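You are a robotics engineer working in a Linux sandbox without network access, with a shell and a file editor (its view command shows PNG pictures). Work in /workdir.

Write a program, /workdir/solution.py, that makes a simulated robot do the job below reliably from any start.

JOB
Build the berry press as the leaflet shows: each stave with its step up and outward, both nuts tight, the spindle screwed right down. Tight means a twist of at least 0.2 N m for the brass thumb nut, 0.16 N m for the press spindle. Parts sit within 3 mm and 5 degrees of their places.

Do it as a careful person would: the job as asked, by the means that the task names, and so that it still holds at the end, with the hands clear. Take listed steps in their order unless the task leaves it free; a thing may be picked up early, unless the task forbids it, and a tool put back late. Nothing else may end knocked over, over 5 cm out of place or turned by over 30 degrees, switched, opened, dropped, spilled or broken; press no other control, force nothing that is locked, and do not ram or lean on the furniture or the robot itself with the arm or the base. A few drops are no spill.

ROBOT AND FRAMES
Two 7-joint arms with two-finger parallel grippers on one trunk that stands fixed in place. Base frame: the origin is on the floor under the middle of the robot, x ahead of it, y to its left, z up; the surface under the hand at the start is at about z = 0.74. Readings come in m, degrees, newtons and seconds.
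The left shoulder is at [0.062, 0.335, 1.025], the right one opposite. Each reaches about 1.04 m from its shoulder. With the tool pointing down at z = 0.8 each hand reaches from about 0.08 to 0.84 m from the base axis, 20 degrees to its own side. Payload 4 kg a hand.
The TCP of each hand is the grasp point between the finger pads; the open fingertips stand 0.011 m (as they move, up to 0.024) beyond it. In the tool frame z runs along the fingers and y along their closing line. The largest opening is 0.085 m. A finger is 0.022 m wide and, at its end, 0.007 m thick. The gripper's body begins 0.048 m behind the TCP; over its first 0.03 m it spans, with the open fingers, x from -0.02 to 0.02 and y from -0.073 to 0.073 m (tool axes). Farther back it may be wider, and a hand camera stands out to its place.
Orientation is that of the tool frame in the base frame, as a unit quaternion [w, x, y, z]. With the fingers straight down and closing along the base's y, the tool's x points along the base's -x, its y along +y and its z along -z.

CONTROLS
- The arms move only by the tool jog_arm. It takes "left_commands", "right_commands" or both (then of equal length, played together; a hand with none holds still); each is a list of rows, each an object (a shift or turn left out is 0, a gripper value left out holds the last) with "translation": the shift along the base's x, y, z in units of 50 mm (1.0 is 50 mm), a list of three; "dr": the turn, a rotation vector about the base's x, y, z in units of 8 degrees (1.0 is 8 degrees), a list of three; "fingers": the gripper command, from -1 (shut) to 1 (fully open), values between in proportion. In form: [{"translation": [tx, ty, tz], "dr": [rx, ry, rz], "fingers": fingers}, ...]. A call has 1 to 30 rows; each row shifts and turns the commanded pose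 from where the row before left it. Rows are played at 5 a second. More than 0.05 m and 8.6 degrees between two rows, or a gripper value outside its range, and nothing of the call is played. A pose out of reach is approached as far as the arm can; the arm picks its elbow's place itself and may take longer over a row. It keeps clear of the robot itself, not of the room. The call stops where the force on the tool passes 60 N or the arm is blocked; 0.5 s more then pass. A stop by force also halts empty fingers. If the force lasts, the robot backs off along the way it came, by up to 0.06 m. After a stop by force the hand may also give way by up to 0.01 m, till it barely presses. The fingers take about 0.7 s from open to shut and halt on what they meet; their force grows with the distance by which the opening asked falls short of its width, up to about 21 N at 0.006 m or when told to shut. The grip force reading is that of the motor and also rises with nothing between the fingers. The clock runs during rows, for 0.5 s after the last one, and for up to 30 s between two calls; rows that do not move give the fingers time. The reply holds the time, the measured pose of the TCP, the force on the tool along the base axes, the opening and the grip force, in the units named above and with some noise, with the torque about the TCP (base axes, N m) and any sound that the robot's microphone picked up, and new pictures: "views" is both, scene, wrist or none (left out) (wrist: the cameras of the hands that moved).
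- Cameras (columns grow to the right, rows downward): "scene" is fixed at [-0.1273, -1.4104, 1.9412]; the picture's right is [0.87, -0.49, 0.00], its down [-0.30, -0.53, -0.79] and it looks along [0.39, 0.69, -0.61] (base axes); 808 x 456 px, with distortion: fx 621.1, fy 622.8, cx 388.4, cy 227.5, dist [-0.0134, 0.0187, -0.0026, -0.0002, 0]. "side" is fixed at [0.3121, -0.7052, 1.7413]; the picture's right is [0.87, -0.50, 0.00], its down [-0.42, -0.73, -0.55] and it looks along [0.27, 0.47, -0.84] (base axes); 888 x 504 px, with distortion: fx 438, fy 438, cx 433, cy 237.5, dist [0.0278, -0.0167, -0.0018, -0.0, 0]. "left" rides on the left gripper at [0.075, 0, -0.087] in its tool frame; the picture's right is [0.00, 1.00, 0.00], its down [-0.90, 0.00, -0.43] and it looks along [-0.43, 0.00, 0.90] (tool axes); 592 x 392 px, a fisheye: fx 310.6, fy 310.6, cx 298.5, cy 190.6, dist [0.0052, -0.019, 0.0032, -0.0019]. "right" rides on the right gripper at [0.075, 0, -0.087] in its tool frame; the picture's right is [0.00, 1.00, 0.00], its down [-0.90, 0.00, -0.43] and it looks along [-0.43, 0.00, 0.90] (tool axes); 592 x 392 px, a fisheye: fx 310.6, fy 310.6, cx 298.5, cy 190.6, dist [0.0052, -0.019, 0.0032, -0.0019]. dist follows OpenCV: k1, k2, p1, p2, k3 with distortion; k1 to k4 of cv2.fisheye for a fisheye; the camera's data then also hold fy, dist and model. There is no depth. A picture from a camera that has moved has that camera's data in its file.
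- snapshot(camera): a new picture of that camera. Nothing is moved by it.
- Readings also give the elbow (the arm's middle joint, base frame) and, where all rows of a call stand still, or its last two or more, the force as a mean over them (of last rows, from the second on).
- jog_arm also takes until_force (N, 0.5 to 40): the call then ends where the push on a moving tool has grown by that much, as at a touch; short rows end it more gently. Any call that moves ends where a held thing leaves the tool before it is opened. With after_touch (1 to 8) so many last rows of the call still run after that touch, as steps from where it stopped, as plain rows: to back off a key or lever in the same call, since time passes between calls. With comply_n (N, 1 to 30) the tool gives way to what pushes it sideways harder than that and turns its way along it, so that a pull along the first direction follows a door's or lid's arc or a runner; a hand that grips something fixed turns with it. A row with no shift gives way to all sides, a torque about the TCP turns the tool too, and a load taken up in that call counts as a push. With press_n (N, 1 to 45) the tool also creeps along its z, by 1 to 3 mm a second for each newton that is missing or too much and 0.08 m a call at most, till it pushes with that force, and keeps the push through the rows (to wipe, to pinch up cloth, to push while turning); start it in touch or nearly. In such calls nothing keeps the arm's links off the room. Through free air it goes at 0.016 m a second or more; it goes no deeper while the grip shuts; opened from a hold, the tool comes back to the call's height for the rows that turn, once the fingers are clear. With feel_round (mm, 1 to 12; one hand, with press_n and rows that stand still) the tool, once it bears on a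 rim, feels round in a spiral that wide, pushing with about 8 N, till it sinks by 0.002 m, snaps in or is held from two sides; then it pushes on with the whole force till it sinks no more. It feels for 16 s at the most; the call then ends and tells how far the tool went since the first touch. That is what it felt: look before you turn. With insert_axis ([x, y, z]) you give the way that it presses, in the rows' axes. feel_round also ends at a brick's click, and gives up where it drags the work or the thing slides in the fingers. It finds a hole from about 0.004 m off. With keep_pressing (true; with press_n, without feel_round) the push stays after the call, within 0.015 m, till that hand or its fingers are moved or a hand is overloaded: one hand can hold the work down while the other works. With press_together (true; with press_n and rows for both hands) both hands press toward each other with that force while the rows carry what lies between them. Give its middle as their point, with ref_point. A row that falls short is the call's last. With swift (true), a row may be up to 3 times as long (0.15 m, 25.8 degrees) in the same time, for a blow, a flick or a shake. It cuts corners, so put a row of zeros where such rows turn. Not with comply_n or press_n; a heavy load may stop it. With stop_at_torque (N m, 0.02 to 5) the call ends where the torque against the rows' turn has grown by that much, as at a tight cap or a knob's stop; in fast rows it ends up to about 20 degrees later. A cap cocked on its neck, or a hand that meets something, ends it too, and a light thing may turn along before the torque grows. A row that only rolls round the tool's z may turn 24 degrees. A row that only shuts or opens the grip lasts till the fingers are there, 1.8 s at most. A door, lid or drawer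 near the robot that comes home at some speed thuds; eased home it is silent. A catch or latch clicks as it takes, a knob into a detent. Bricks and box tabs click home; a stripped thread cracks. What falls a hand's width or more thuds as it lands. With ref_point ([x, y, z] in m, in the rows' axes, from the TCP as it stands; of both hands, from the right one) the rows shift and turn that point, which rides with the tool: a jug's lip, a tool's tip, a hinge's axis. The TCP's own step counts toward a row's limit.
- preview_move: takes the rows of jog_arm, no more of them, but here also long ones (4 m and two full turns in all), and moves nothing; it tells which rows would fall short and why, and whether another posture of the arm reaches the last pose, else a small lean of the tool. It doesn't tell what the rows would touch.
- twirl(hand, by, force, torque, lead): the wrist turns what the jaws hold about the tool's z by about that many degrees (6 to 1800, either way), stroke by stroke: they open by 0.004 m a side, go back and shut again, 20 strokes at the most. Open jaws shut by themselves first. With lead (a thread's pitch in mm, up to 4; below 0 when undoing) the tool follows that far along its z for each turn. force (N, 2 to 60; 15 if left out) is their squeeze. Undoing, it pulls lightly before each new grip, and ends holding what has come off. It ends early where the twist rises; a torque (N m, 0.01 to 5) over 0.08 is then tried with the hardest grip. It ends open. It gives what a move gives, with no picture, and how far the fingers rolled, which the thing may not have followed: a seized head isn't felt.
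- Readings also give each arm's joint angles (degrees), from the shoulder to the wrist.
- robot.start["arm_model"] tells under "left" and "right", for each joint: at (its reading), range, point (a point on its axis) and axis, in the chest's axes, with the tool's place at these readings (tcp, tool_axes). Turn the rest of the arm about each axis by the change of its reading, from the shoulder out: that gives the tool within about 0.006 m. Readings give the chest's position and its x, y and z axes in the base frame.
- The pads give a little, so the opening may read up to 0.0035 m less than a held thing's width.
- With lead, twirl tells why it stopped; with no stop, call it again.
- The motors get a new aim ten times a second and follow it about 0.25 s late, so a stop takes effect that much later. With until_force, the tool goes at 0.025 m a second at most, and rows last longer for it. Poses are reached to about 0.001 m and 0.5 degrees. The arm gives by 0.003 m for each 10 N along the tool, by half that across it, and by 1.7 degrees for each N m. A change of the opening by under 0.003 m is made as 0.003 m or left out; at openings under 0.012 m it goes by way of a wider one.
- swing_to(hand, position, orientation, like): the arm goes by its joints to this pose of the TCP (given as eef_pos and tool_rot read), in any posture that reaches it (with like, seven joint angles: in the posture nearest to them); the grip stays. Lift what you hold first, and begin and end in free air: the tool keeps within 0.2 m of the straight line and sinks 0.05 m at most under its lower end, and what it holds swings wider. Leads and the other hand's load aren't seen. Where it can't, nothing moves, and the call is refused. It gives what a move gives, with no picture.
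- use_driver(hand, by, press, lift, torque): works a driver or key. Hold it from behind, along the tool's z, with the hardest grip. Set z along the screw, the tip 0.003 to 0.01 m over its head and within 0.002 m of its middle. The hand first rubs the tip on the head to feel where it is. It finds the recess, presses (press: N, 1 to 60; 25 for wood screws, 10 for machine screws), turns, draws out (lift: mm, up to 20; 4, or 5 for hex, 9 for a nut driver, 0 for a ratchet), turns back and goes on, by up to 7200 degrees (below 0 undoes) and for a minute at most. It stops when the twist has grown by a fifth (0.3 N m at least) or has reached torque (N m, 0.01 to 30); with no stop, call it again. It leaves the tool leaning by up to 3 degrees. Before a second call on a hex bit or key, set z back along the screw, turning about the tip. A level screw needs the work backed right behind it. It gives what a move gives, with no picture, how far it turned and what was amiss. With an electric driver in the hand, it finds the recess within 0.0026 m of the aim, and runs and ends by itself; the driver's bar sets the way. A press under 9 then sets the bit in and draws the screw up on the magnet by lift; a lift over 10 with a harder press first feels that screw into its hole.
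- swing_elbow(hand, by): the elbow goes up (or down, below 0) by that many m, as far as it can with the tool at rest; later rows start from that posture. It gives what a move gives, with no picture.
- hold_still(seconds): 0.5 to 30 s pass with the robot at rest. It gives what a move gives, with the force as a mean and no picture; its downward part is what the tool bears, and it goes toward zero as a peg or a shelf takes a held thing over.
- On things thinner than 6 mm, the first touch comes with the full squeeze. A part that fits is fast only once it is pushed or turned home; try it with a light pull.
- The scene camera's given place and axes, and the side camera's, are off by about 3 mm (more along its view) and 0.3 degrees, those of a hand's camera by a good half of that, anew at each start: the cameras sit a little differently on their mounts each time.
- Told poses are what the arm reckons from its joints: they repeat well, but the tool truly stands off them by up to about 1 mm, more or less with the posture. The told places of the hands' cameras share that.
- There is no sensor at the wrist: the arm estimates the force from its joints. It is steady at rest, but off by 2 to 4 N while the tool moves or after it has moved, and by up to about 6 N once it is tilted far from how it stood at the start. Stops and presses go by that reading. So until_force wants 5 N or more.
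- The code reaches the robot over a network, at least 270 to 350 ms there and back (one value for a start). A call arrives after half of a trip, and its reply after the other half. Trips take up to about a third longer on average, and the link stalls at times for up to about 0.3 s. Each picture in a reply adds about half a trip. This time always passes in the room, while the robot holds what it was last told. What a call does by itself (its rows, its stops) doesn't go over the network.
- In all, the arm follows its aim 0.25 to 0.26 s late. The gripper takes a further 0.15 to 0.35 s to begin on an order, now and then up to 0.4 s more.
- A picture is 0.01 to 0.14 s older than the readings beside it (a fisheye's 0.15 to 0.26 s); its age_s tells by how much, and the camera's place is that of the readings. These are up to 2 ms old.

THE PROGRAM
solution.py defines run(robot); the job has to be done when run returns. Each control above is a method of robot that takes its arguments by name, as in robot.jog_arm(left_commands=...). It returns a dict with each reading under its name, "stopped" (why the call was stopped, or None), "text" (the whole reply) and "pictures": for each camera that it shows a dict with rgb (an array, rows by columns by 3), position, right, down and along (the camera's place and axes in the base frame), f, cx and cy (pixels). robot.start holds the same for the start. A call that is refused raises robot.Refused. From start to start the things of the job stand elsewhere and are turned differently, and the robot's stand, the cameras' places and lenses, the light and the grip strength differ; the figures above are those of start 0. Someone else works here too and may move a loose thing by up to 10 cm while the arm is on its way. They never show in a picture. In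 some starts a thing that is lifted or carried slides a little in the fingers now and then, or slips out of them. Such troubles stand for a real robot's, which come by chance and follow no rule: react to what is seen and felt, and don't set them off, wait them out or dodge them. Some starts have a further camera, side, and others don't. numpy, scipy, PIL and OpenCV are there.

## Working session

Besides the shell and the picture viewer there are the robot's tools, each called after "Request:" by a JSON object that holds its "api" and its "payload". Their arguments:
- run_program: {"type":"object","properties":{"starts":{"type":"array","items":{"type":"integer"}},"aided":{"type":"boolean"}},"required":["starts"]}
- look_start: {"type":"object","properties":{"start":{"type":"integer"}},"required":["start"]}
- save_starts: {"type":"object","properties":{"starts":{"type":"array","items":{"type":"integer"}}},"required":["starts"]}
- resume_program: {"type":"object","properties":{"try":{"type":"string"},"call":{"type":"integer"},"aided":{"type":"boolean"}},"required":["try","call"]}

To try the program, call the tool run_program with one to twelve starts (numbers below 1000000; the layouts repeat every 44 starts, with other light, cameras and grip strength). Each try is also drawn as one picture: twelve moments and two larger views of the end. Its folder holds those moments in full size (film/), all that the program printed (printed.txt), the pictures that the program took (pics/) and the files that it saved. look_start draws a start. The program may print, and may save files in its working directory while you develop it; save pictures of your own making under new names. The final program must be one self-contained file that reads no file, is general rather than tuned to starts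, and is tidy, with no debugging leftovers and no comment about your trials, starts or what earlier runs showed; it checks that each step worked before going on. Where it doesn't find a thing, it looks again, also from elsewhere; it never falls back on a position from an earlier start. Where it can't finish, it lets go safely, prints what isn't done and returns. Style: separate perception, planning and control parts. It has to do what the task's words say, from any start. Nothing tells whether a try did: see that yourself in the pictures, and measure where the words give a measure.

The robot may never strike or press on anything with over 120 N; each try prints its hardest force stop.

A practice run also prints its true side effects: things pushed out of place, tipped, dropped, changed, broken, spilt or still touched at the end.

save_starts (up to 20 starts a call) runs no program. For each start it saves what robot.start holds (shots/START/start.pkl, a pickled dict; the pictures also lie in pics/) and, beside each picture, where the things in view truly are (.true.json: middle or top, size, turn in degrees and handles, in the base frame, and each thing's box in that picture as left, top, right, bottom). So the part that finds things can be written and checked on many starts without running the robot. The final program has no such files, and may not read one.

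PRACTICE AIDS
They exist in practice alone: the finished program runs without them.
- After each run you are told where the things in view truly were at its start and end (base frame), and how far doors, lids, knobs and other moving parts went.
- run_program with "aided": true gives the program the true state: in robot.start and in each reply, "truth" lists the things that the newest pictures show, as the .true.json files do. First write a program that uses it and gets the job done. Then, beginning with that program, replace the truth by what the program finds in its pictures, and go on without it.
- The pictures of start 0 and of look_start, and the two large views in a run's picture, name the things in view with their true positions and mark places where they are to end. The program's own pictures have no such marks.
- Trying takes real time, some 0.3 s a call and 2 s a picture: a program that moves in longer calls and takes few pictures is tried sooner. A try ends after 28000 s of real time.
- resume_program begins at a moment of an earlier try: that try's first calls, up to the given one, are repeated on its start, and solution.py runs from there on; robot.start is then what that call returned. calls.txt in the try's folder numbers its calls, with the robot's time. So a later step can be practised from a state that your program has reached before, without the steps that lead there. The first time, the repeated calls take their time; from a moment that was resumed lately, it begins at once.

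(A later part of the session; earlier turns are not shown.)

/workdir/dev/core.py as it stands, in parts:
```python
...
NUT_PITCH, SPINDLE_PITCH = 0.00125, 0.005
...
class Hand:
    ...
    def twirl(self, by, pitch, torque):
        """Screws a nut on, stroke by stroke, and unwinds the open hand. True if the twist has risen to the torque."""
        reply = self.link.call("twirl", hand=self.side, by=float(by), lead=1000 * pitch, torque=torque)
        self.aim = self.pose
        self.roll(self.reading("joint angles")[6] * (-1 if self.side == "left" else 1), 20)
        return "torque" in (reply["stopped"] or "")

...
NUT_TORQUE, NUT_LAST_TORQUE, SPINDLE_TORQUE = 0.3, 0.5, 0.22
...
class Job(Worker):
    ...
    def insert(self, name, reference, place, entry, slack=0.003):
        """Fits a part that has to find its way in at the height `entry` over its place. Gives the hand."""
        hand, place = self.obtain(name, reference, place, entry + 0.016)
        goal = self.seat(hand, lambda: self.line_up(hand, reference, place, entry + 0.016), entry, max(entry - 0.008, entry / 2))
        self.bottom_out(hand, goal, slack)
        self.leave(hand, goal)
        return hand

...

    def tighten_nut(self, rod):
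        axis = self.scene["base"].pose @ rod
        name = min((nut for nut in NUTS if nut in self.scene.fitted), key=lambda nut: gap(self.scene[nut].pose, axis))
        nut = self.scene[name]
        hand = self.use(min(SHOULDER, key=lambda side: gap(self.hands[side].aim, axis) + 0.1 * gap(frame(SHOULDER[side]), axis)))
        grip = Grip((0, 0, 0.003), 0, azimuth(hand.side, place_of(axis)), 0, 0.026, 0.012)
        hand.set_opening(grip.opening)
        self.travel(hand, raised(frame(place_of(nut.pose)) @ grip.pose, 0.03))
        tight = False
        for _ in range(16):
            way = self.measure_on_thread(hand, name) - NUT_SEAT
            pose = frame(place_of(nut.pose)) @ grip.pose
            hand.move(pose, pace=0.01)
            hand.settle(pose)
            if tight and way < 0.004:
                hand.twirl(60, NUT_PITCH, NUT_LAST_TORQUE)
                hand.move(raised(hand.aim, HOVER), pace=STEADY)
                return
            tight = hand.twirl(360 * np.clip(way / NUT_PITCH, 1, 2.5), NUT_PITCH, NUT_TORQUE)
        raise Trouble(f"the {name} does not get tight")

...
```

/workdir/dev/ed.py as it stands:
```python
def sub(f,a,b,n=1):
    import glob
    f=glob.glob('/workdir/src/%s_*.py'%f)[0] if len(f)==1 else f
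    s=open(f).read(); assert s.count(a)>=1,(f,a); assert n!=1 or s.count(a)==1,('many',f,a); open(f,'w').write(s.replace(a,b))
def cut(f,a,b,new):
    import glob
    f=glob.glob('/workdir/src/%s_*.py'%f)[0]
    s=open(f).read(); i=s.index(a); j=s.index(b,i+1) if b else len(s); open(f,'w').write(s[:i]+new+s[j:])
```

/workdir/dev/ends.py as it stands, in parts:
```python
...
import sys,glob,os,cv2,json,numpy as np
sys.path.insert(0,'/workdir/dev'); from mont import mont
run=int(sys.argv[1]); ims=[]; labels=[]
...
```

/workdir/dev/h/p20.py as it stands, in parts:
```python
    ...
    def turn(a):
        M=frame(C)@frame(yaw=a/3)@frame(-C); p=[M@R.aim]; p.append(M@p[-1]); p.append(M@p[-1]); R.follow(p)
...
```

```bash
cd /workdir; cat > /tmp/ed3.py <<'EOF'
import sys; sys.path.insert(0,'/workdir/dev')
from ed import *
sub('h','''        tight = False
        for _ in range(16):''','''        stops = 0
        for _ in range(18):''')
sub('h','''            if tight and way < 0.004:''','''            if stops >= 2 and way < 0.002:''')
sub('h','''            tight = hand.twirl(360 * np.clip(way / NUT_PITCH, 1, 2.5), NUT_PITCH, NUT_TORQUE)
''','''            stops = stops + 1 if hand.twirl(360 * np.clip(way / NUT_PITCH, 1, 2.5), NUT_PITCH, NUT_TORQUE) else 0
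''')
sub('h','''    def tighten_nut(self, rod):
''','''    def tighten_nut(self, rod):
        """Runs a nut down till it is on the beam and the twist has risen twice in a row, then gives it a last hard turn."""
''')
EOF
python3 /tmp/ed3.py; python3 dev/errs.py 74 13 14 15 16 17 18 19 20 21 22 24 26 28 | grep start142; awk '/== step 15/,/== step 22/' runs/074_start142/log.txt | grep -v "TRUTH\|saved" | cut -c1-150 | head -70
```

```text
start142 13 pan(-0.9 -0.4|-1.0) staves(-1.0 -0.4|2.3)
start142 14 pan(-0.9 -0.4|-1.0) hoop(-2.3 -1.6|0) staves(-1.0 -0.4|2.3)
start142 15 pan(0.3 0.2|0.0) hoop(-1.2 -0.8|0) staves(-0.4 0.2|1.0)
start142 16 pan(-0.7 0.3|0.0) hoop(-1.0 0.2|0) staves(-0.7 0.3|1.7)
start142 17 pan(-0.7 0.3|0.0) hoop(0.3 2.0|0) stamp(1.0 -0.2|0) staves(-0.7 0.2|1.7)
start142 18 pan(-0.7 0.3|0.0) hoop(0.3 2.0|0) stamp(-0.8 1.2|0) staves(-0.7 0.2|1.7)
start142 19 pan(-0.7 0.3|0.0) hoop(0.3 2.0|0) stamp(-0.8 1.2|0) staves(-0.6 0.2|1.7)
start142 20 pan(-0.7 0.3|0.0) hoop(0.3 2.0|0) stamp(-0.8 1.2|0) staves(-0.6 0.2|1.7)
start142 21 pan(0.3 1.0|-3.0) hoop(0.2 1.0|0) stamp(0.0 0.0|0) staves(-0.4 0.8|3.7)
start142 22 pan(0.3 1.0|-3.0) hoop(0.2 1.0|0) stamp(0.0 0.0|0) staves(-0.4 0.8|3.7)
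start142 24 pan(0.3 1.0|-3.0) hoop(0.2 1.0|0) stamp(0.0 0.0|0) staves(-0.4 0.8|3.7)
start142 26 pan(-0.7 1.2|-3.0) hoop(0.0 0.0|0) stamp(0.0 0.0|0) staves(-0.4 0.8|3.7)
start142 28 pan(0.3 1.0|-3.0) hoop(0.0 0.0|0) stamp(0.0 0.0|0) staves(-0.4 0.7|3.7)
[476] == step 15 centring the pan
[482] locate base 2 [ 0.6 -0.8  0. ][ 0.   0.  -0.3] 0.84 1018 <measure
[482] locate pan 2 [ 0.1 -0.3  0. ][0. 0. 0.] 1.00 144 <measure
[489] settle 4 [0.  0.6 0.9] [-0.2 -0.4  0.1] [-1.  -0.  -0.4]
[490] touch [  0.   0. -22.] False went -21.9 [0.4087 0.0078 0.7977 y8.3 t179.7] [-1.3 -1.6  1.8]
[493] settle 1 [-0.   0.5  0. ] [-0.2 -0.  -0.2] [ 0.  -0.4 -0. ]
[500] locate base 2 [0.1 0.2 0. ][0. 0. 0.] 0.84 1018 <measure
[500] locate pan 2 [-0. -0.  0.][ 0.   0.  -0.1] 1.00 144 <measure
[501] == step 16 centring the hoop
[507] locate base 2 [-0.7  0.8  0. ][0.  0.  0.3] 0.85 1013 <measure
[507] locate hoop 2 [-1.3 -0.7  0. ][ 0.   0.  -0.7] 0.97 506 <measure
[510] settle 0 [-0.1  0.3 -0.4] [-0.1  0.3 -0.4] [0. 0. 0.]
[511] touch [  0.   0. -22.] False went -21.4 [0.4677 -0.0099 0.8797 y-44.9 t179.6] [0.8 0.5 2.3]
[516] settle 3 [0.1 0.9 0. ] [-0.1  0.2  0.2] [ 0.5 -1.6 -0.2]
[523] locate base 2 [-0.  -0.1  0. ][0.  0.  0.1] 0.79 1010 <measure
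[523] locate hoop 2 [-0.6  0.7  0. ][0.  0.  0.2] 0.92 519 <measure
[524] == step 17 the stamp
[529] locate pan 2 [-0.2  0.1  0. ][ 0.   0.  -0.1] 1.00 144 <measure
[532] locate stamp 1 [-0.8  0.8  0. ][0. 0. 1.] 0.65 168 <measure
[535] settle 2 [ 0.  -0.5  0.3] [-0.3 -0.1 -0.5] [ 0.  -0.5 -0.5]
[536] touch [  0.   0. -22.] False went -21.5 [0.4951 0.2452 0.8429 y-22.6 t179.7] [0.9 0.3 1.5]
[536] grip stamp left miss [0.2 0.  0. ] [0.4949 0.2446 0.8424 y-22.6 t180.0] lean0
[537] opening 0.0276
[539] locate_held stamp 1 [-0.9 -0.3  0.2][ 0.5  1.5 -0. ] 0.98 164 <measure_load
[540] DROP stamp [0.4979 0.0952 0.9700 y-10.9 t0.6] None
[542] TROUBLE the left hand dropped it (harness) < <lambda> line_up travel travel move
[543] touch [0. 0. 0.] False went 0.0 [0.2410 -0.4990 1.0801 y-45.2 t179.6] [-1.1  0.7  0.1]
[544] touch [0. 0. 0.] False went -0.1 [0.4978 0.0953 0.9700 y-10.9 t0.6] [ 1.9 -0.1  0.9]
[557] swing left False [38.1, -24.8, 54.4, 109.2, 19.7, 85.9, -32.5]
[569] survey  MISSING ['stamp']
[569] hunt stamp 10 [0.7915 0.0721 0.7779 y96.8 t104.5] mid [0.797 0.025 0.766] 22s
[570] swing right False [16.2, -15.6, 45.5, 109.1, 10.9, 82.0, -18.2]
[580] hunt stamp 13 [0.7906 0.0704 0.7779 y96.3 t104.5] mid [0.796 0.024 0.766] 15s
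[581] == step 17 the stamp
[581] plan_move stamp [0.7906 0.0704 0.7779 y96.3 t104.5] -> ('right', '[0.4940 -0.6060 0.7400 y30.0 t0.0]')
[585] locate stamp 1 [ 1.5  1.  -5.5][-0.1 -0.  -0. ] 0.77 198 <measure
[586] settle 0 [-0.  -0.1  0.1] [-0.  -0.1  0.1] [0. 0. 0.]
[587] touch [  7.8  15.8 -13.2] False went -14.1 [0.7896 0.0269 0.7768 y-64.8 t127.2] [-2.5 -1.3  0.4]
[587] grip stamp right miss [ 0.1  0.9 -0.8] [0.7895 0.0260 0.7777 y-64.6 t126.9] lean53
[588] opening 0.028
[590] locate_held stamp 1 [ 1.7  0.6 -0.4][ 0.6 -0.8 -0. ] 0.93 181 <measure_load
[593] locate_held stamp 1 [-1.3 -0.9  0.1][-0.7  0.8 -0. ] 0.86 176 <measure_load
[596] touch [ -0.  -0. -25.] True went -15.6 [0.4939 -0.6050 0.7388 y30.2 t0.3] [-3.8 -2.2  0.7]
[607] hunt stamp 3 [0.4929 -0.6064 0.7400 y-69.5 t0.0] mid [ 0.493 -0.606  0.788] 7s
[612] locate pan 2 [ 0.4 -0.8  0. ][ 0.   0.  -0.3] 1.00 144 <measure
[615] locate stamp 1 [-0.  -0.4  0. ][ 0.   0.  -2.5] 0.69 172 <measure
[618] settle 2 [ 0.  -0.6  0.5] [-0.3 -0.3  0.1] [ 0.3  0.7 -0.4]
[619] touch [  0.   0. -22.] False went -22.3 [0.4927 -0.6062 0.8427 y-42.1 t179.8] [-0.3 -1.4  0.8]
[619] grip stamp right miss [ 0.2  0.3 -0.2] [0.4927 -0.6058 0.8425 y-42.0 t180.0] lean0
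[620] opening 0.0276
[622] locate_held stamp 1 [-0.2 -0.5  0.1][-0.8  1.2 -0. ] 0.91 168 <measure_load
[624] locate_held stamp 1 [-0.  -0.  -0.4][ 0.1 -0.2 -0. ] 0.85 168 <measure_load
[624] locate pan 1 [-0.2 -0.6  0. ][ 0.   0.  -0.7] 0.99 158 <line_up
[629] settle 4 [ 0.2  0.4 -0.4] [-0.9  0.5 -0.3] [-0.3  0.3  0.2]
[630] touch [ -0.  -0. -15.] False went -14.9 [0.4976 0.0208 0.8548 y9.2 t0.2] [-0.7  0.  -1.6]
[632] touch [ -0.   -0.  -70.8] True went -65.1 [0.4979 0.0212 0.7897 y9.2 t0.3] [ 0.2 -1.2  0.9]
[635] presence stamp 0.68
[636] == step 18 centring the stamp
[642] locate base 2 [ 0.  -0.2  0. ][0. 0. 0.] 0.82 1019 <measure
[642] locate stamp 2 [1.4 1.2 0. ][0.  0.  2.7] 0.64 235 <measure
[646] settle 1 [-0.7  0.5 -0.1] [-0.1 -0.3  0.2] [ 0.6 -0.4  0. ]
[647] touch [  0.   0. -22.] False went -22.6 [0.4972 0.0191 0.8925 y-78.0 t179.6] [-0.1 -0.6  1.5]
[653] settle 4 [-0.4  0.7  0. ] [ 0.5 -0.5  0.2] [ 0.4 -1.   0. ]
[660] locate base 2 [0.1 0.1 0. ][ 0.  0. -0.] 0.83 1016 <measure
[660] locate stamp 2 [-0.1  0.8  0. ][0. 0. 0.] 0.72 220 <measure
[661] == step 19 post 1
[666] locate base 2 [-0.1 -0.1  0. ][ 0.  0. -0.] 0.77 905 <measure
[669] locate post 1 [-0.9  0.4  0. ][0.  0.  5.9] 0.82 134 <measure
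[674] settle 4 [-0.4 -0.6  0.1] [ 0.1 -0.1 -0.3] [ 0.3  0.  -0. ]
[675] touch [  6.9  -3.1 -20.7] False went -20.6 [0.5296 0.3277 0.8517 y-24.2 t160.4] [ 2.3 -0.9  1.4]
```

```bash
cd /workdir; awk '/== step 21/,/== step 22/' runs/074_start142/log.txt | grep -v TRUTH | cut -c1-200 | head -80
```

```text
[800] == step 21 checking the basket
[805] locate base 2 [0.4 0.4 0. ][0.  0.  0.2] 0.78 719 <measure
[805] locate pan 2 [-0.4  0.5  0. ][0. 0. 1.] 0.92 317 <measure
[805] locate hoop 2 [1.1 1.3 0. ][0.  0.  1.7] 0.92 519 <measure
[805] locate stamp 2 [ 0.2 -0.4  0. ][ 0.   0.  -4.9] 0.68 226 <measure
[811] locate base 2 [ 0.5 -1.4  0. ][ 0.   0.  -0.2] 0.79 703 <measure
[811] locate pan 2 [-0.3  0.3  0. ][ 0.   0.  -1.2] 0.94 313 <measure
[818] settle 4 [0.8 0.2 0.5] [0.3 0.1 0.6] [-0.3  0.   0. ]
[819] touch [  5.6   0.9 -21.3] False went -21.5 [0.4050 0.0058 0.7973 y8.9 t164.9] [-1.5 -0.2  0.7]
[825] settle 4 [1.1 0.7 0.3] [-0.6 -0.3  0.4] [-1.7 -0.4 -1.3]
[832] locate base 2 [-0.1 -0.   0. ][ 0.   0.  -0.1] 0.80 706 <measure
[832] locate pan 2 [ 1.6 -0.2  0. ][ 0.   0.  -0.9] 0.91 318 <measure
[836] settle 1 [ 1.1 -0.1 -0.2] [-0.1 -0.3  0. ] [-1.   0.1  0.1]
[837] touch [  5.6   0.9 -21.3] False went -20.6 [0.4030 0.0065 0.7976 y9.0 t164.6] [-1.6 -0.3  0.9]
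[843] settle 4 [-0.9  0.3  0.8] [ 0.6 -0.3  0.6] [ 0.3  0.5 -1.4]
[850] locate base 2 [ 0.1 -0.   0. ][0. 0. 0.] 0.76 708 <measure
[850] locate pan 2 [-0.5 -0.1  0. ][ 0.   0.  -0.9] 0.92 314 <measure
[856] locate base 2 [-0.5  1.   0. ][0.  0.  0.3] 0.78 719 <measure
[856] locate hoop 2 [0.  0.5 0. ][ 0.   0.  -2.4] 0.88 510 <measure
[863] settle 4 [-0.3  0.4 -0.2] [-0.  -0.1  0. ] [ 0.6 -1.   0.3]
[864] touch [  0.   0. -22.] False went -22.0 [0.5075 0.0614 0.8795 y-11.4 t179.4] [ 1.9 -0.2  0.8]
[868] settle 2 [ 0.7 -1.   0.5] [0.3 0.1 0.6] [-1.   1.3 -0.6]
[875] locate base 2 [-0.1  0.8  0. ][ 0.   0.  -0.2] 0.75 722 <measure
[875] locate hoop 2 [ 1.1 -0.8  0. ][ 0.   0.  -1.4] 0.95 497 <measure
[882] settle 4 [-0.8  0.3  0.8] [-0.7 -0.2 -0.4] [ 0.1 -0.9  0.1]
[883] touch [  0.   0. -22.] False went -21.6 [0.5306 0.0493 0.8795 y-49.0 t179.7] [ 0.4 -0.8  1.3]
[886] settle 1 [-0.8  0.2 -0.1] [-0.   0.2 -0.4] [ 0.8 -0.2  0. ]
[893] locate base 2 [-0.  -0.5  0. ][0.  0.  0.1] 0.75 722 <measure
[893] locate hoop 2 [0.5 0.5 0. ][ 0.   0.  -4.2] 0.83 512 <measure
[898] locate base 2 [-0.1 -0.1  0. ][0.  0.  0.1] 0.77 721 <measure
[898] locate stamp 2 [0.7 0.8 0. ][0. 0. 0.] 0.61 230 <measure
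[905] settle 4 [-0.6  1.5 -0.5] [ 0.4  0.2 -0.1] [ 0.5 -1.7  0.3]
[906] touch [  0.   0. -22.] False went -22.7 [0.4982 0.0180 0.8921 y-80.9 t179.6] [ 1.6 -0.5  2.5]
[912] settle 4 [-0.4  0.7  0.1] [-0.4  0.2  0.1] [-0.2 -0.1 -0.4]
[919] locate base 2 [0.1 0.2 0. ][ 0.   0.  -0.1] 0.76 722 <measure
[919] locate stamp 2 [-0.1  0.5  0. ][0.  0.  6.1] 0.62 237 <measure
[920] saved 21 clock 1900.6 real 1270
[920] == step 22 the beam
```

```bash
cd /workdir; cat src/h_job.py
```

```text
# =====================================================================================
# The job
# =====================================================================================

ATTEMPTS = 12
# A computation can fail on pictures that show nothing usable; that is a mishap like any other.
MISHAPS = (Trouble, ValueError, IndexError, cv2.error)
REAR_SLOTS, FRONT_SLOTS = (3, 4, 5, 6, 7), (8, 9, 0, 1, 2)
NUT_SEAT = BASE_TOP + POST_HEIGHT + BEAM_HEIGHT
SPINDLE_SEAT = BASE_TOP + PAN_PLATE + STAMP_HEIGHT
# The felt twist is rough, so each is well above what is asked.
NUT_TORQUE, NUT_LAST_TORQUE, SPINDLE_TORQUE = 0.3, 0.5, 0.22
# How far a tall part may have slid in the fingers unseen.
SLIDE = 0.022


class Job(Worker):
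    """The leaflet's steps. Each can be taken again after a mishap."""

    def steps(self):
        def centring(*names):
            return [(f"centring the {name}", functools.partial(self.centre, name)) for name in names]

        return [("finding the parts", self.find_parts),
                ("placing the base", self.place_base),
                ("the pan", self.fit_pan),
                ("checking the cameras", self.check_cameras),
                *((f"the stave in slot {k + 1}", functools.partial(self.fit_stave, k)) for k in REAR_SLOTS + FRONT_SLOTS),
                ("the hoop", self.fit_hoop),
                *centring("pan", "hoop"),
                ("the stamp", self.fit_stamp),
                *centring("stamp"),
                *((f"post {k + 1}", functools.partial(self.fit_post, rod)) for k, rod in enumerate(RODS)),
                ("checking the basket", self.check_basket),
                ("the beam", self.fit_beam),
                *((f"{verb} nut {k + 1}", functools.partial(step, rod)) for k, rod in enumerate(RODS)
                  for verb, step in (("starting", self.start_nut), ("tightening", self.tighten_nut))),
                ("starting the spindle", self.start_spindle),
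                ("screwing the spindle down", self.screw_spindle)]

    def persist(self, step):
        """Takes a step; after a mishap it sorts things out and tries again."""
        self.tried_grips = []
        for attempt in range(ATTEMPTS):
            try:
                if attempt:
                    self.clear_hands()
                    self.survey()
                return step()
            except MISHAPS as trouble:
                print(f"Trouble: {trouble}.")
        raise Trouble(f"it failed {ATTEMPTS} times")

    # ---- What the steps share

    def nearest(self, names):
        """Of these parts, the one whose fitting was begun, or else the loose one that is nearest to a shoulder."""
        if self.scene.handled in set(names) - self.scene.fitted:
            return self.scene.handled
        loose = [name for name in names if name in self.scene.things and name not in self.scene.fitted]
        if not loose:
            raise Trouble(f"no loose {kind_of(names[0])} has been found")
        return min(loose, key=lambda name: min(gap(self.scene[name].pose, frame(place)) for place in SHOULDER.values()))

    def obtain(self, name, reference, place, rise, turn=0.0):
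        """Gets a part into the hand that can bring it to `place`, which is given in the frame of
        the thing `reference`. Gives that hand, and the place turned so that it suits the grip."""
        places = turns_of(place, kind_of(name))
        for _ in range(6):
            points = self.scene.obstacles(name)
            goals = [self.scene[reference].pose @ place for place in places]

            def placing(side, grip):
                return choose_goal(side, grip, goals, rise, points, turn=turn)

            side, grip = choose_grip(self.scene[name], fitting_grips(kind_of(name)), points,
                                     lambda s, g: placing(s, g)[1], self.tried_grips)
            if side is not None:
                hand, index = self.use(side), placing(side, grip)[0]
                if kind_of(name) != "stave":
                    self.measure(reference, self.look_round(hand, self.sighting_point(reference, goals[index])))
                self.take(hand, name, grip)
                return hand, places[index]
            self.set_aside(name)
        raise Trouble(f"no hand can bring the {name} to its place")

    def sighting_point(self, reference, goal):
        height = {"base": ROD_TOP - 0.05, "pan": PAN_PLATE, "beam": BEAM_HEIGHT}[reference]
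        return np.array([*goal[:2, 3], self.scene[reference].pose[2, 3] + height])

    def line_up(self, hand, reference, place, height):
        """Looks from this height over a place at the load and at what it goes on. Gives the load's goal."""
        goal = self.scene[reference].pose @ place
        self.travel(hand, raised(hand.pose_for(goal), height))
        view = hand.look()
        self.measure_load(hand, [view])
        fit = locate(self.scene[reference], [view], [*self.scene.others(reference), hand.carried])
        if fit.count >= 30 and (fit.support < 0.25 or gap(fit.pose, self.scene[reference].pose) > 0.01):
            raise Trouble(f"the {reference} is not seen where it was")
        return goal

    def insert(self, name, reference, place, entry, slack=0.003):
        """Fits a part that has to find its way in at the height `entry` over its place. Gives the hand."""
        hand, place = self.obtain(name, reference, place, entry + 0.016)
        goal = self.seat(hand, lambda: self.line_up(hand, reference, place, entry + 0.016), entry, max(entry - 0.008, entry / 2))
        self.bottom_out(hand, goal, slack)
        self.leave(hand, goal)
        return hand

    def leave(self, hand, goal):
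        """Lets go of a part in its place and checks that it stays there."""
        name = hand.load_name
        self.let_go(hand, goal, HOVER)
        if presence(self.scene[name], [hand.look()], self.scene.others(name)) < 0.25:
            raise Trouble(f"the {name} did not stay in its place")
        self.scene.fitted.add(name)

    def drop_in(self, hand, goal, spots):
        """Lets a part slide down the last of the way by itself. Looks from two sides whether it has,
        and rubs on the highest of these spots on it if it has not."""
        name, height = hand.load_name, hand.carried.pose[2, 3] - goal[2, 3]
        self.let_go(hand, goal, HOVER)
        for _ in range(4):
            views = self.look_round(hand, apply(goal, spots).mean(axis=0))
            fit = locate_hanging(self.scene[name], views, self.scene.others(name), height)
            if not fit.good(0.35):
                raise Trouble(f"the {name} did not stay in its place")
            tops = apply(fit.pose, spots)
            over = tops[:, 2] - apply(goal, spots)[:, 2]
            if over.mean() < 0.005:
                self.scene.fitted.add(name)
                return
            self.rub_on(hand, tops[over.argmax()])
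        self.scene[name].pose = fit.pose
        raise Trouble(f"the {name} does not go all the way down")

    # ---- The steps

    def find_parts(self):
        if not self.surveys:
            for hand in self.hands.values():
                self.swing_clear(hand)
            self.survey()
        missing = [name for name in ("base", "leaflet", *LOOSE) if name not in self.scene.things and name != "block"]
        if missing and self.surveys < 3:
            raise Trouble(f"not seen: {', '.join(missing)}")
        near, far = sorted(SHOULDER, key=lambda side: gap(frame(SHOULDER[side]), self.scene["pan"].pose))
        self.calibrate(self.use(near))
        with contextlib.suppress(Trouble):
            self.calibrate(self.use(far))
        rack = self.scene["rack"]
        fit = locate_rack(rack, self.look_about(apply(rack.pose, (0, 0, STAVE_STEP))))
        if not fit.good(0.35):
            raise Trouble("the rack is not seen where it was")
        self.scene.put("rack", fit.pose)

    def place_base(self):
        """Brings the base to where both hands can reach all of the press."""
        base = self.scene["base"]
        self.measure("base", self.look_round(self.use("left"), apply(base.pose, (0, 0, 0.1)), 0.3))
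        site, names = choose_site(self.scene)
        if site is not base.pose:
            kept_clear = np.vstack([base.at(blend(base.pose, site, share)).surface() for share in (0.5, 1)])
            for name in names:
                self.set_aside(name, kept_clear)
            self.carry_base(site)

    def fit_pan(self):
        self.insert("pan", "base", ON_BASE, PIN_HEIGHT)

    def check_cameras(self):
        for side in SHOULDER:
            self.calibrate(self.use(side))

    def fit_stave(self, slot):
        hand, place = self.obtain(self.nearest(STAVES), "pan", PAN_SLOTS[slot], 0.1)
        pan = self.scene["pan"]

        def line_up():
            goal = pan.pose @ place
            lookout = raised(hand.pose_for(goal), STAVE_LENGTH + 0.012)
            self.travel(hand, shifted(lookout, (place_of(pan.pose) - place_of(goal) + 0.02 * lookout[:3, 0]) * (1, 1, 0)))
            view = hand.look()
            self.measure_load(hand, [view])
            if abs(apply(hand.load.pose, (TAB_MIDDLE, 0, STAVE_STEP))[1]) > 0.0027:
                hand.load.pose = hand.load.pose @ frame(yaw=180)
                raise Trouble("the stave is the wrong way round in the fingers")
            self.measure("pan", [view])
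            goal = pan.pose @ place
            hand.move(raised(hand.pose_for(goal), STAVE_LENGTH + 0.008), raised(hand.pose_for(goal), 0.03), pace=STEADY)
            return goal

        goal = self.seat(hand, line_up, PAN_PLATE - SLOT_FLOOR, 0.012)
        self.bottom_out(hand, goal, 0.008)
        self.leave(hand, goal)

    def fit_hoop(self):
        """The inner finger stops on the staves' tops; from there the hoop slides down onto their steps."""
        lift = 0.014
        hand, place = self.obtain("hoop", "pan", frame((0, 0, SLOT_FLOOR + STAVE_STEP + lift)), 0.03)
        goal = self.seat(hand, lambda: self.line_up(hand, "pan", place, 0.03), STAVE_LENGTH - STAVE_STEP - lift, 0.002)
        self.drop_in(hand, raised(goal, -lift), ring(HOOP_RADIUS + 0.005, HOOP_HEIGHT, 10))

    def fit_stamp(self):
        self.insert("stamp", "pan", frame((0, 0, PAN_PLATE)), SLOT_FLOOR + STAVE_LENGTH - PAN_PLATE, SLIDE)

    def fit_post(self, rod):
        self.insert(self.nearest(POSTS), "base", ON_BASE @ rod, ROD_TOP - BASE_TOP, SLIDE)

    def middle_for(self, name):
        """The pose of the pan, the hoop or the stamp in the middle of the base, and how far it is from there."""
        part, base, marks = self.scene[name], self.scene["base"], ring(SLOT_RADIUS, 0, 10)
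        goal = frame((*base.pose[:2, 3], part.pose[2, 3]), yaw_of((base if name == "pan" else part).pose))
        return goal, np.linalg.norm(apply(goal, marks) - apply(part.pose, marks), axis=1).max()

    def look_at_basket(self, hand, *names):
        views = self.look_round(hand, apply(self.scene["base"].pose, (0, 0, 0.1)), 0.23)
        for name in ("base", *names):
            self.measure(name, views)

    def centre(self, name):
        """The pan has play between its pins, and so have the hoop and the stamp on it. Slides one to the base's middle."""
        part = self.scene[name]
        part.pose = frame(place_of(part.pose), yaw_of(self.scene["pan"].pose))
        for allowed in (0.001, 0.0012, 0.0015, 0.002, 0.003):
            side, grip = choose_grip(part, sliding_grips(name), self.scene.obstacles(name), lambda s, g: 0, self.tried_grips)
            hand = self.use(side or "left")
            self.look_at_basket(hand, name)
            goal, way = self.middle_for(name)
            if way < allowed:
                return
            if side is not None:
                self.slide(hand, name, grip, goal)
        raise Trouble(f"the {name} is off the middle of the base")

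    def check_basket(self):
        """Before the beam covers it, the basket is centred anew if anything has pushed it."""
        names = ("pan", "hoop", "stamp")
        self.look_at_basket(self.use("left"), *names)
        if max(self.middle_for(name)[1] for name in names) > 0.0017:
            for name in names:
                self.centre(name)

    def fit_beam(self):
        """The beam tips in the fingers where a rod misses its hole; that end is then tried round about."""
        entry = ROD_TOP - BASE_TOP - POST_HEIGHT
        hand, place = self.obtain("beam", "base", ON_BASE @ frame((0, 0, POST_HEIGHT), 90), entry + 0.016)
        goal = self.line_up(hand, "base", place, entry + 0.016)
        tries = np.zeros(2, int)
        while tries.max() < len(SEARCH):
            ends = apply(goal, BEAM_HOLES) + 0.0012 * SEARCH[tries]
            hover = raised(hand.pose_for(frame(ends.mean(axis=0), bearing(ends[1] - ends[0]))), entry + 0.003)
            hand.move(raised(hover, 0.003), hover, pace=0.01)
            hand.settle(hover, place_of(hand.load.pose), 0.0006, ROD_Y)
            self.measure_load(hand, [hand.look()])
            before = hand.load.pose
            hand.touch(-0.009 * UP)
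            stopped = hand.carried.pose[2, 3] - goal[2, 3] > entry - 0.004
            self.measure_load(hand, [hand.look()])
            risen = apply(hand.carried.pose, BEAM_HOLES)[:, 2] - apply(hand.pose @ before, BEAM_HOLES)[:, 2]
            caught = risen - risen[::-1] > 0.0045
            if not (stopped or caught.any()):
                hand.touch(-0.007 * UP)
                return self.drop_in(hand, goal, 0.7 * BEAM_HOLES + BEAM_HEIGHT * UP)
            tries += caught if caught.any() else 1
            hand.move(raised(hand.aim, 0.016), pace=SLOW)
        raise Trouble("the beam does not go onto the rods")

    def measure_on_thread(self, hand, name):
        """Corrects the height and turn of a nut or the spindle. Gives its height over the table."""
        thing = self.scene[name]
        fit = locate_on_axis(thing, [hand.look()])
        if not fit.good(0.3):
            raise Trouble(f"the {name} is not seen on its thread")
        thing.pose = frame((*thing.pose[:2, 3], fit.pose[2, 3]), yaw_of(fit.pose))
        return thing.pose[2, 3] - TABLE_Z

    def start_nut(self, rod):
        """Slips a nut over a rod's end, down to where its thread begins."""
        entry = ROD_TOP - THREAD_TOP
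        name = self.nearest(NUTS)
        hand, place = self.obtain(name, "base", rod @ frame((0, 0, THREAD_TOP)), entry + 0.03)
        goal = self.seat(hand, lambda: self.line_up(hand, "base", place, entry + 0.025), entry, entry / 2, 0.0007)
        self.bottom_out(hand, goal)
        self.let_go(hand, goal, 0)
        self.measure_on_thread(hand, name)
        self.scene.fitted.add(name)

    def tighten_nut(self, rod):
        """Runs a nut down till it is on the beam and the twist has risen twice in a row, then gives it a last hard turn."""
        axis = self.scene["base"].pose @ rod
        name = min((nut for nut in NUTS if nut in self.scene.fitted), key=lambda nut: gap(self.scene[nut].pose, axis))
        nut = self.scene[name]
        hand = self.use(min(SHOULDER, key=lambda side: gap(self.hands[side].aim, axis) + 0.1 * gap(frame(SHOULDER[side]), axis)))
        grip = Grip((0, 0, 0.003), 0, azimuth(hand.side, place_of(axis)), 0, 0.026, 0.012)
        hand.set_opening(grip.opening)
        self.travel(hand, raised(frame(place_of(nut.pose)) @ grip.pose, 0.03))
        stops = 0
        for _ in range(18):
            way = self.measure_on_thread(hand, name) - NUT_SEAT
            pose = frame(place_of(nut.pose)) @ grip.pose
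            hand.move(pose, pace=0.01)
            hand.settle(pose)
            if stops >= 2 and way < 0.002:
                hand.twirl(60, NUT_PITCH, NUT_LAST_TORQUE)
                hand.move(raised(hand.aim, HOVER), pace=STEADY)
                return
            stops = stops + 1 if hand.twirl(360 * np.clip(way / NUT_PITCH, 1, 2.5), NUT_PITCH, NUT_TORQUE) else 0
        raise Trouble(f"the {name} does not get tight")

    def start_spindle(self):
        """Sets the spindle into the bush and turns it till a light pull shows that the thread has caught."""
        turn = -24
        hand, place = self.obtain("spindle", "beam", frame((0, 0, BEAM_HEIGHT)), 0.03, turn)
        goal = self.line_up(hand, "beam", place, 0.03)
        helper = self.partner(hand)
        helper.set_opening(MAX_OPENING)
        side_view = choose_side_view(helper.side, place_of(goal) + 0.02 * UP, yaw_of(goal), helper.body,
                                     self.surroundings(helper), [gripper(hand.pose_for(goal), hand.opening)])
        if side_view is not None:
            self.travel(helper, side_view)

        def looks():
            return [hand.look(), *([helper.look()] if side_view is not None else [])]

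        for offset in SEARCH[:10]:
            hand.move(raised(hand.pose_for(goal), 0.008), pace=0.01)
            self.measure_load(hand, looks())
            hover = raised(hand.pose_for(shifted(goal, 0.0013 * offset)), 0.003)
            hand.move(hover, pace=SLOW)
            hand.settle(hover, place_of(hand.load.pose), 0.0003)
            hand.touch(-0.012 * UP)
            axis = frame(place_of(hand.carried.pose))
            hand.follow([axis @ frame(yaw=turn * share) @ inverse(axis) @ hand.aim for share in (0.25, 0.5, 0.75, 1)])
            low = hand.pose
            hand.go(raised(hand.aim, 0.007), pace=CREEP)
            hand.rest()
            held_back = hand.pose[2, 3] - low[2, 3] < 0.005
            if not held_back:
                self.measure_load(hand, looks())
            if held_back or hand.carried.pose[2, 3] < goal[2, 3] + 0.001:
                hand.go(raised(hand.aim, -0.007), pace=SLOW, until_force=15)
                self.let_go(hand, frame(place_of(goal) - 0.0015 * UP, yaw_of(hand.carried.pose)), HOVER)
                self.scene.fitted.add("spindle")
                return
        raise Trouble("the spindle's thread does not catch")

    def screw_spindle(self):
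        """Turns the spindle by the ends of its bar, half a turn at a time and gently for the last of the way."""
        spindle = self.scene["spindle"]
        hand = self.use(min(SHOULDER, key=lambda side: gap(frame(SHOULDER[side]), spindle.pose)))
        grip = Grip((0, 0, BAR_Z), 0.009, 0, 0, BAR_LENGTH, 0.015)
        middle = azimuth(hand.side, place_of(spindle.pose))

        def wound_back():
            return frame(place_of(spindle.pose), middle + 20 + wrap(yaw_of(spindle.pose) - middle - 20, 180)) @ grip.pose

        self.adjust(hand, grip.opening)
        self.travel(hand, raised(wound_back(), 0.035))
        for _ in range(30):
            way = self.measure_on_thread(hand, "spindle") - SPINDLE_SEAT
            hand.move(wound_back(), pace=0.01)
            hand.settle(wound_back(), tolerance=0.0006)
            hand.set_opening(0)
            if not hand.spans(BAR_LENGTH):
                hand.set_opening(grip.opening)
                raise Trouble("the fingers did not get hold of the spindle's bar")
            start, stroke = hand.pose, wrap(yaw_of(hand.aim) - middle) + 90
            brisk = np.clip(360 * (way - 0.002) / SPINDLE_PITCH, 0, stroke)
            stopped = (hand.roll(brisk, 20, SPINDLE_PITCH, stop_at_torque=0.45)
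                       or hand.roll(stroke - brisk, 2, SPINDLE_PITCH, stop_at_torque=SPINDLE_TORQUE))
            twist = 0.0
            if stopped:
                hand.roll(4, 1)
                twist = hand.twist()
            rolled = (yaw_of(start) - yaw_of(hand.pose) + 20) % 360 - 20
            spindle.pose = spindle.pose @ frame((0, 0, -SPINDLE_PITCH * rolled / 360), -rolled)
            hand.set_opening(grip.opening)
            if stopped and twist - hand.twist() > 0.25 and self.measure_on_thread(hand, "spindle") < SPINDLE_SEAT + 0.002:
                hand.move(raised(hand.aim, 0.04), pace=STEADY)
                return
        raise Trouble("the spindle does not get tight")


def run(robot):
    job = Job(robot)
    steps_left = job.steps()
    try:
        while steps_left:
            job.persist(steps_left[0][1])
            steps_left.pop(0)
        print("The press is built.")
    except Trouble as trouble:
        print(f"Giving up, as {trouble}. Not done: {', '.join(title for title, _ in steps_left)}.")
    for _ in range(3):
        with contextlib.suppress(*MISHAPS):
            return job.clear_hands()
```

```bash
cd /workdir; python3 dev/errs.py 074 2>&1 | tail -30 | cut -c1-220; grep -n "def sliding_grips" -A28 src/e_planning.py; grep -n "def slide" -A40 src/g_skills.py; grep -n "def measure(" -A22 src/g_skills.py; grep -n "^def locate(" -A40 src/d_scene.py
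```

```text
start139 28 pan(-0.0 1.1|0.0) hoop(-0.1 1.0|0) stamp(0.0 0.0|0) staves(-0.7 0.3|1.4)
start140 28 pan(0.0 -0.4|0.0) hoop(1.0 1.0|0) stamp(1.0 -1.0|0) staves(-0.1 -0.1|0.7)
start141 28 pan(-0.2 -1.0|0.0) hoop(0.0 0.0|0) stamp(-0.9 0.4|0) staves(-0.4 -0.5|1.5)
start142 28 pan(0.3 1.0|-3.0) hoop(0.0 0.0|0) stamp(0.0 0.0|0) staves(-0.4 0.7|3.7)
start143 28 pan(0.5 -0.9|0.0) hoop(-0.9 -0.4|0) stamp(0.4 -0.9|0) staves(0.6 -0.1|1.3)
start144 28 pan(0.1 0.3|0.0) hoop(1.1 0.9|0) stamp(0.0 0.0|0) staves(0.1 -0.1|1.0)
start145 28 pan(1.0 0.9|-1.0) hoop(-1.0 1.0|0) stamp(0.0 -1.0|0) staves(0.3 0.6|1.3)
start146 22 pan(1.1 0.4|0.0) hoop(2.1 -0.7|0) stamp(3.0 0.4|0) staves(0.8 -0.2|1.7)
start147 28 pan(0.5 0.6|0.0) hoop(-0.7 -1.2|0) stamp(0.0 0.0|0) staves(-0.1 -0.0|0.9)
start148 28 pan(0.3 -0.2|0.0) hoop(0.2 -1.0|0) stamp(0.0 0.0|0) staves(0.3 -0.2|1.4)
start149 28 pan(-0.7 -0.4|0.0) hoop(-0.4 -1.4|0) stamp(0.0 0.0|0) staves(-0.7 -0.3|1.4)
start150 28 pan(2.0 1.3|0.0) hoop(1.0 0.1|0) stamp(-0.1 1.0|0) staves(1.3 1.2|2.4)
259:def sliding_grips(kind):
260-    """Grips with which the pan, the hoop or the stamp can be slid about in its place.
261-    The hoop is taken together with the top of a stave."""
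262-    if kind == "hoop":
263-        return [Grip(0.0445 * heading(a) + 0.008 * UP, 0, a + turn, 0, 0.012, 0.012) for a in range(0, 360, 36) for turn in (-90, 90)]
264-    if kind == "pan":
265-        return [Grip((0.09, 0, 0.012), 0.007, yaw, lean, 0.011, 0.014) for yaw in (0, 180) for lean in (0, 15, -15)]
266-    return fitting_grips(kind)
267-
268-
269-def fitting_grips(kind):
270-    """Grips with which a part can be put into its place."""
271-    if kind == "pan":
272-        return pan_grips()
273-    if kind == "stave":
274-        return [Grip((TAB_MIDDLE, 0, STAVE_STEP + 0.003), 0, yaw, 0, 0.007, 0.012) for yaw in (-90, 90)]
275-    if kind == "hoop":
276-        return [Grip(HOOP_MIDDLE * heading(a) + 0.009 * UP, 0, a + turn, 0, HOOP_WALL, 0.012)
277-                for a in ALL_ROUND for turn in (-90, 90)]
278-    if kind == "stamp":
279-        return [Grip((0, 0, STAMP_HEIGHT - 0.008), 0.01, yaw, 0, 0.028, 0.014) for yaw in ALL_ROUND]
280-    if kind == "post":
281-        return [Grip((0, 0, POST_HEIGHT - 0.025), 0.01, yaw, lean, 0.03, 0.016) for yaw in ALL_ROUND for lean in (0, 20)]
282-    if kind == "beam":
283-        return [Grip(TIP_HEIGHT * UP, 0, yaw, 0, 0.034, 0.016, 0.004) for yaw in (0, 180)]
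284-    if kind == "nut":
285-        return [Grip(TIP_HEIGHT * UP, 0, yaw, 0, 0.026, 0.014, 0.002) for yaw in ALL_ROUND]
286-    return [Grip((0, 0, 0.036), 0.006, yaw, sign * lean, 0.012, 0.012, 0.0125)
287-            for yaw, sign in ((0, 1), (180, -1)) for lean in (45, 52, 60, 70)]
255:    def slide(self, hand, name, grip, goal):
256-        """Grips a part and slides it the little way to its goal."""
257-        self.reach_for(hand, name, grip, look=False)
258-        hand.set_opening(0)
259-        if hand.spans(grip.width):
260-            target = raised(goal @ grip.pose, hand.pose[2, 3] - (goal @ grip.pose)[2, 3])
261-            hand.go(goal @ inverse(self.scene[name].pose) @ hand.aim, pace=CREEP)
262-            hand.settle(target, place_of(inverse(grip.pose)), span=SLOT_RADIUS * (name == "pan"))
263-            self.scene.put(name, goal)
264-        hand.set_opening(grip.opening)
265-        hand.move(backed(hand.aim, HOVER), pace=0.01)
266-
267-    def put_away(self, hand):
268-        """Sets the load down on a free place by feel, however it may sit in the fingers by now."""
269-        spot = plan_put_away(hand.side, hand.load, hand.grip, self.scene.obstacles(), self.scene.table)
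270-        self.travel(hand, within_reach(hand.side, raised(hand.pose_for(spot), 0.12)))
271-        with contextlib.suppress(Trouble):
272-            self.measure_load(hand, [hand.look()])
273-        hand.go(raised(hand.pose_for(spot), 0.06), pace=SLOW, until_force=8)
274-        hand.touch(-0.07 * UP, pace=SLOW)
275-        self.let_go(hand, spot, HOVER)
276-
277-    def seat(self, hand, line_up, entry, enough, step=0.001):
278-        """Lowers the load into a close fit, trying round about where it catches.
279-
280-        `line_up()` looks and gives the load's goal. It can first catch at the height `entry`
281-        over that goal, and is taken to be in once it is less than `enough` over it.
282-        """
283-        for attempt, offset in enumerate(SEARCH):
284-            if attempt in (0, 1, 6, 10):
285-                goal = line_up()
286-            hover = raised(hand.pose_for(shifted(goal, offset * step)), entry + 0.003)
287-            hand.move(raised(hover, 0.003), hover, pace=0.01)
288-            hand.settle(hover, place_of(hand.load.pose))
289-            hand.touch(-(entry + 0.003 - enough + 0.004) * UP)
290-            if hand.carried.pose[2, 3] - goal[2, 3] < enough:
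291-                return goal
292-            hand.move(raised(hand.aim, hover[2, 3] + 0.003 - hand.aim[2, 3]), pace=SLOW)
293-        raise Trouble(f"the {hand.load_name} does not go into its place")
294-
295-    def bottom_out(self, hand, goal, slack=0.003):
139:    def measure(self, name, views):
140-        """Corrects a thing's pose in the scene from close views."""
141-        held = [hand.carried for hand in self.hands.values() if hand.load]
142-        fit = locate(self.scene[name], views, self.scene.others(name) + held)
143-        if not fit.good(0.4):
144-            raise Trouble(f"the {name} is not seen where it was")
145-        self.scene.put(name, fit.pose)
146-
147-    def measure_load(self, hand, views):
148-        """Corrects how the load sits in the fingers; the first view is the hand's own."""
149-        if hand.empty:
150-            raise Trouble(f"the {hand.load_name} has slipped out of the fingers")
151-        tool = views[0].tool
152-        fit = locate_held(hand.load.at(tool @ hand.load.pose), views, self.scene.others())
153-        if fit.count >= 12 and fit.support < 0.25:
154-            raise Trouble(f"the {hand.load_name} is not seen in the fingers")
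155-        if fit.good(0.4):
156-            hand.load.pose = inverse(tool) @ fit.pose
157-        if gap(hand.load.pose, inverse(hand.grip.pose)) > 0.02:
158-            raise Trouble(f"the {hand.load_name} has slid far in the fingers")
159-
160-    # ---- Taking and letting go
161-
180:def locate(thing, views, others):
181-    """Fits a thing that rests on something level, first as a whole and then by its finest marks."""
182-    pivot = frame(place_of(thing.pose))
183-    if thing.kind == "pan":
184-        fit = fit_holes(thing, views, ON_TABLE, others, (4, 3, 2), pivot)
185-        if fit.count < 12:
186-            return fit_outline(thing, views, ON_TABLE, others, None, (4, 3, 2), pivot)
187-        return fit if fit.good(0.7) else fit_holes(search_holes(thing, views[0]), views, ON_TABLE, others)
188-    fit = fit_outline(thing, views, ON_TABLE, others, CONTRAST[thing.kind], NEAR, pivot)
189-    if not fit.good(0.6):
190-        any_edges = fit_outline(thing, views, ON_TABLE, others, None, NEAR, pivot)
191-        any_edges.support -= 0.1
192-        fit = max(fit, any_edges, fit_outline(thing, views, ON_TABLE, others, CONTRAST[thing.kind], FAR, pivot),
193-                  key=lambda fit: fit.support)
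194-    if thing.kind == "nut":
195-        fine = locate_nut(thing.at(fit.pose), views, (0.002, 0.002, 0, 0, 0, 0), others, pivot)
196-        return fine if fine.good() else fit
197-    if thing.kind == "hoop":
198-        fine = fit_outline(thing.at(fit.pose), [view.greens() for view in views], ON_TABLE, others, BRIGHT, NEAR, pivot)
199-        return fine if fine.good(0.6) else fit
200-    if thing.kind in DETAILS:
201-        details = Thing(thing.kind, fit.pose, DETAILS[thing.kind])
202-        fine = fit_outline(details, views, (0.001, 0.001, 0, 0, 0, 0.5 * (thing.kind == "base")), others, None, (3, 2))
203-        return Fit(fine.pose, (fit.support + fine.support) / 2, fit.count) if fine.good() else fit
204-    return fit
205-
206-
207-def locate_held(thing, views, others):
208-    """Fits a part in the hand that took the first of the views."""
209-    tool, axis = views[0].tool, thing.pose[:3, 2]
210-    pivot = frame(apply(tool, (0, 0, fingertip(views[0].opening) - 0.008)))
211-    across = unit(np.cross(tool[:3, 1], axis))
212-    pivot[:3, :3] = np.stack([across, np.cross(axis, across), axis], axis=1)
213-    freedom = np.array(IN_HAND[thing.kind])
214-    if thing.kind == "pan":
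215-        fit = fit_holes(thing, views, freedom, (), (4, 3, 2), pivot)
216-        drooping = (thing.at(pivot @ turned((angle, 0, 0)) @ inverse(pivot) @ thing.pose) for angle in range(-20, 21, 5))
217-        return fit if fit.good(0.8) else max((fit_holes(search_holes(pan, views[0]), views, freedom, (), (4, 3, 2), pivot)
218-                                              for pan in drooping), key=lambda fit: fit.support)
219-    if thing.kind == "nut":
220-        return locate_nut(thing, views, freedom, others, pivot)
```

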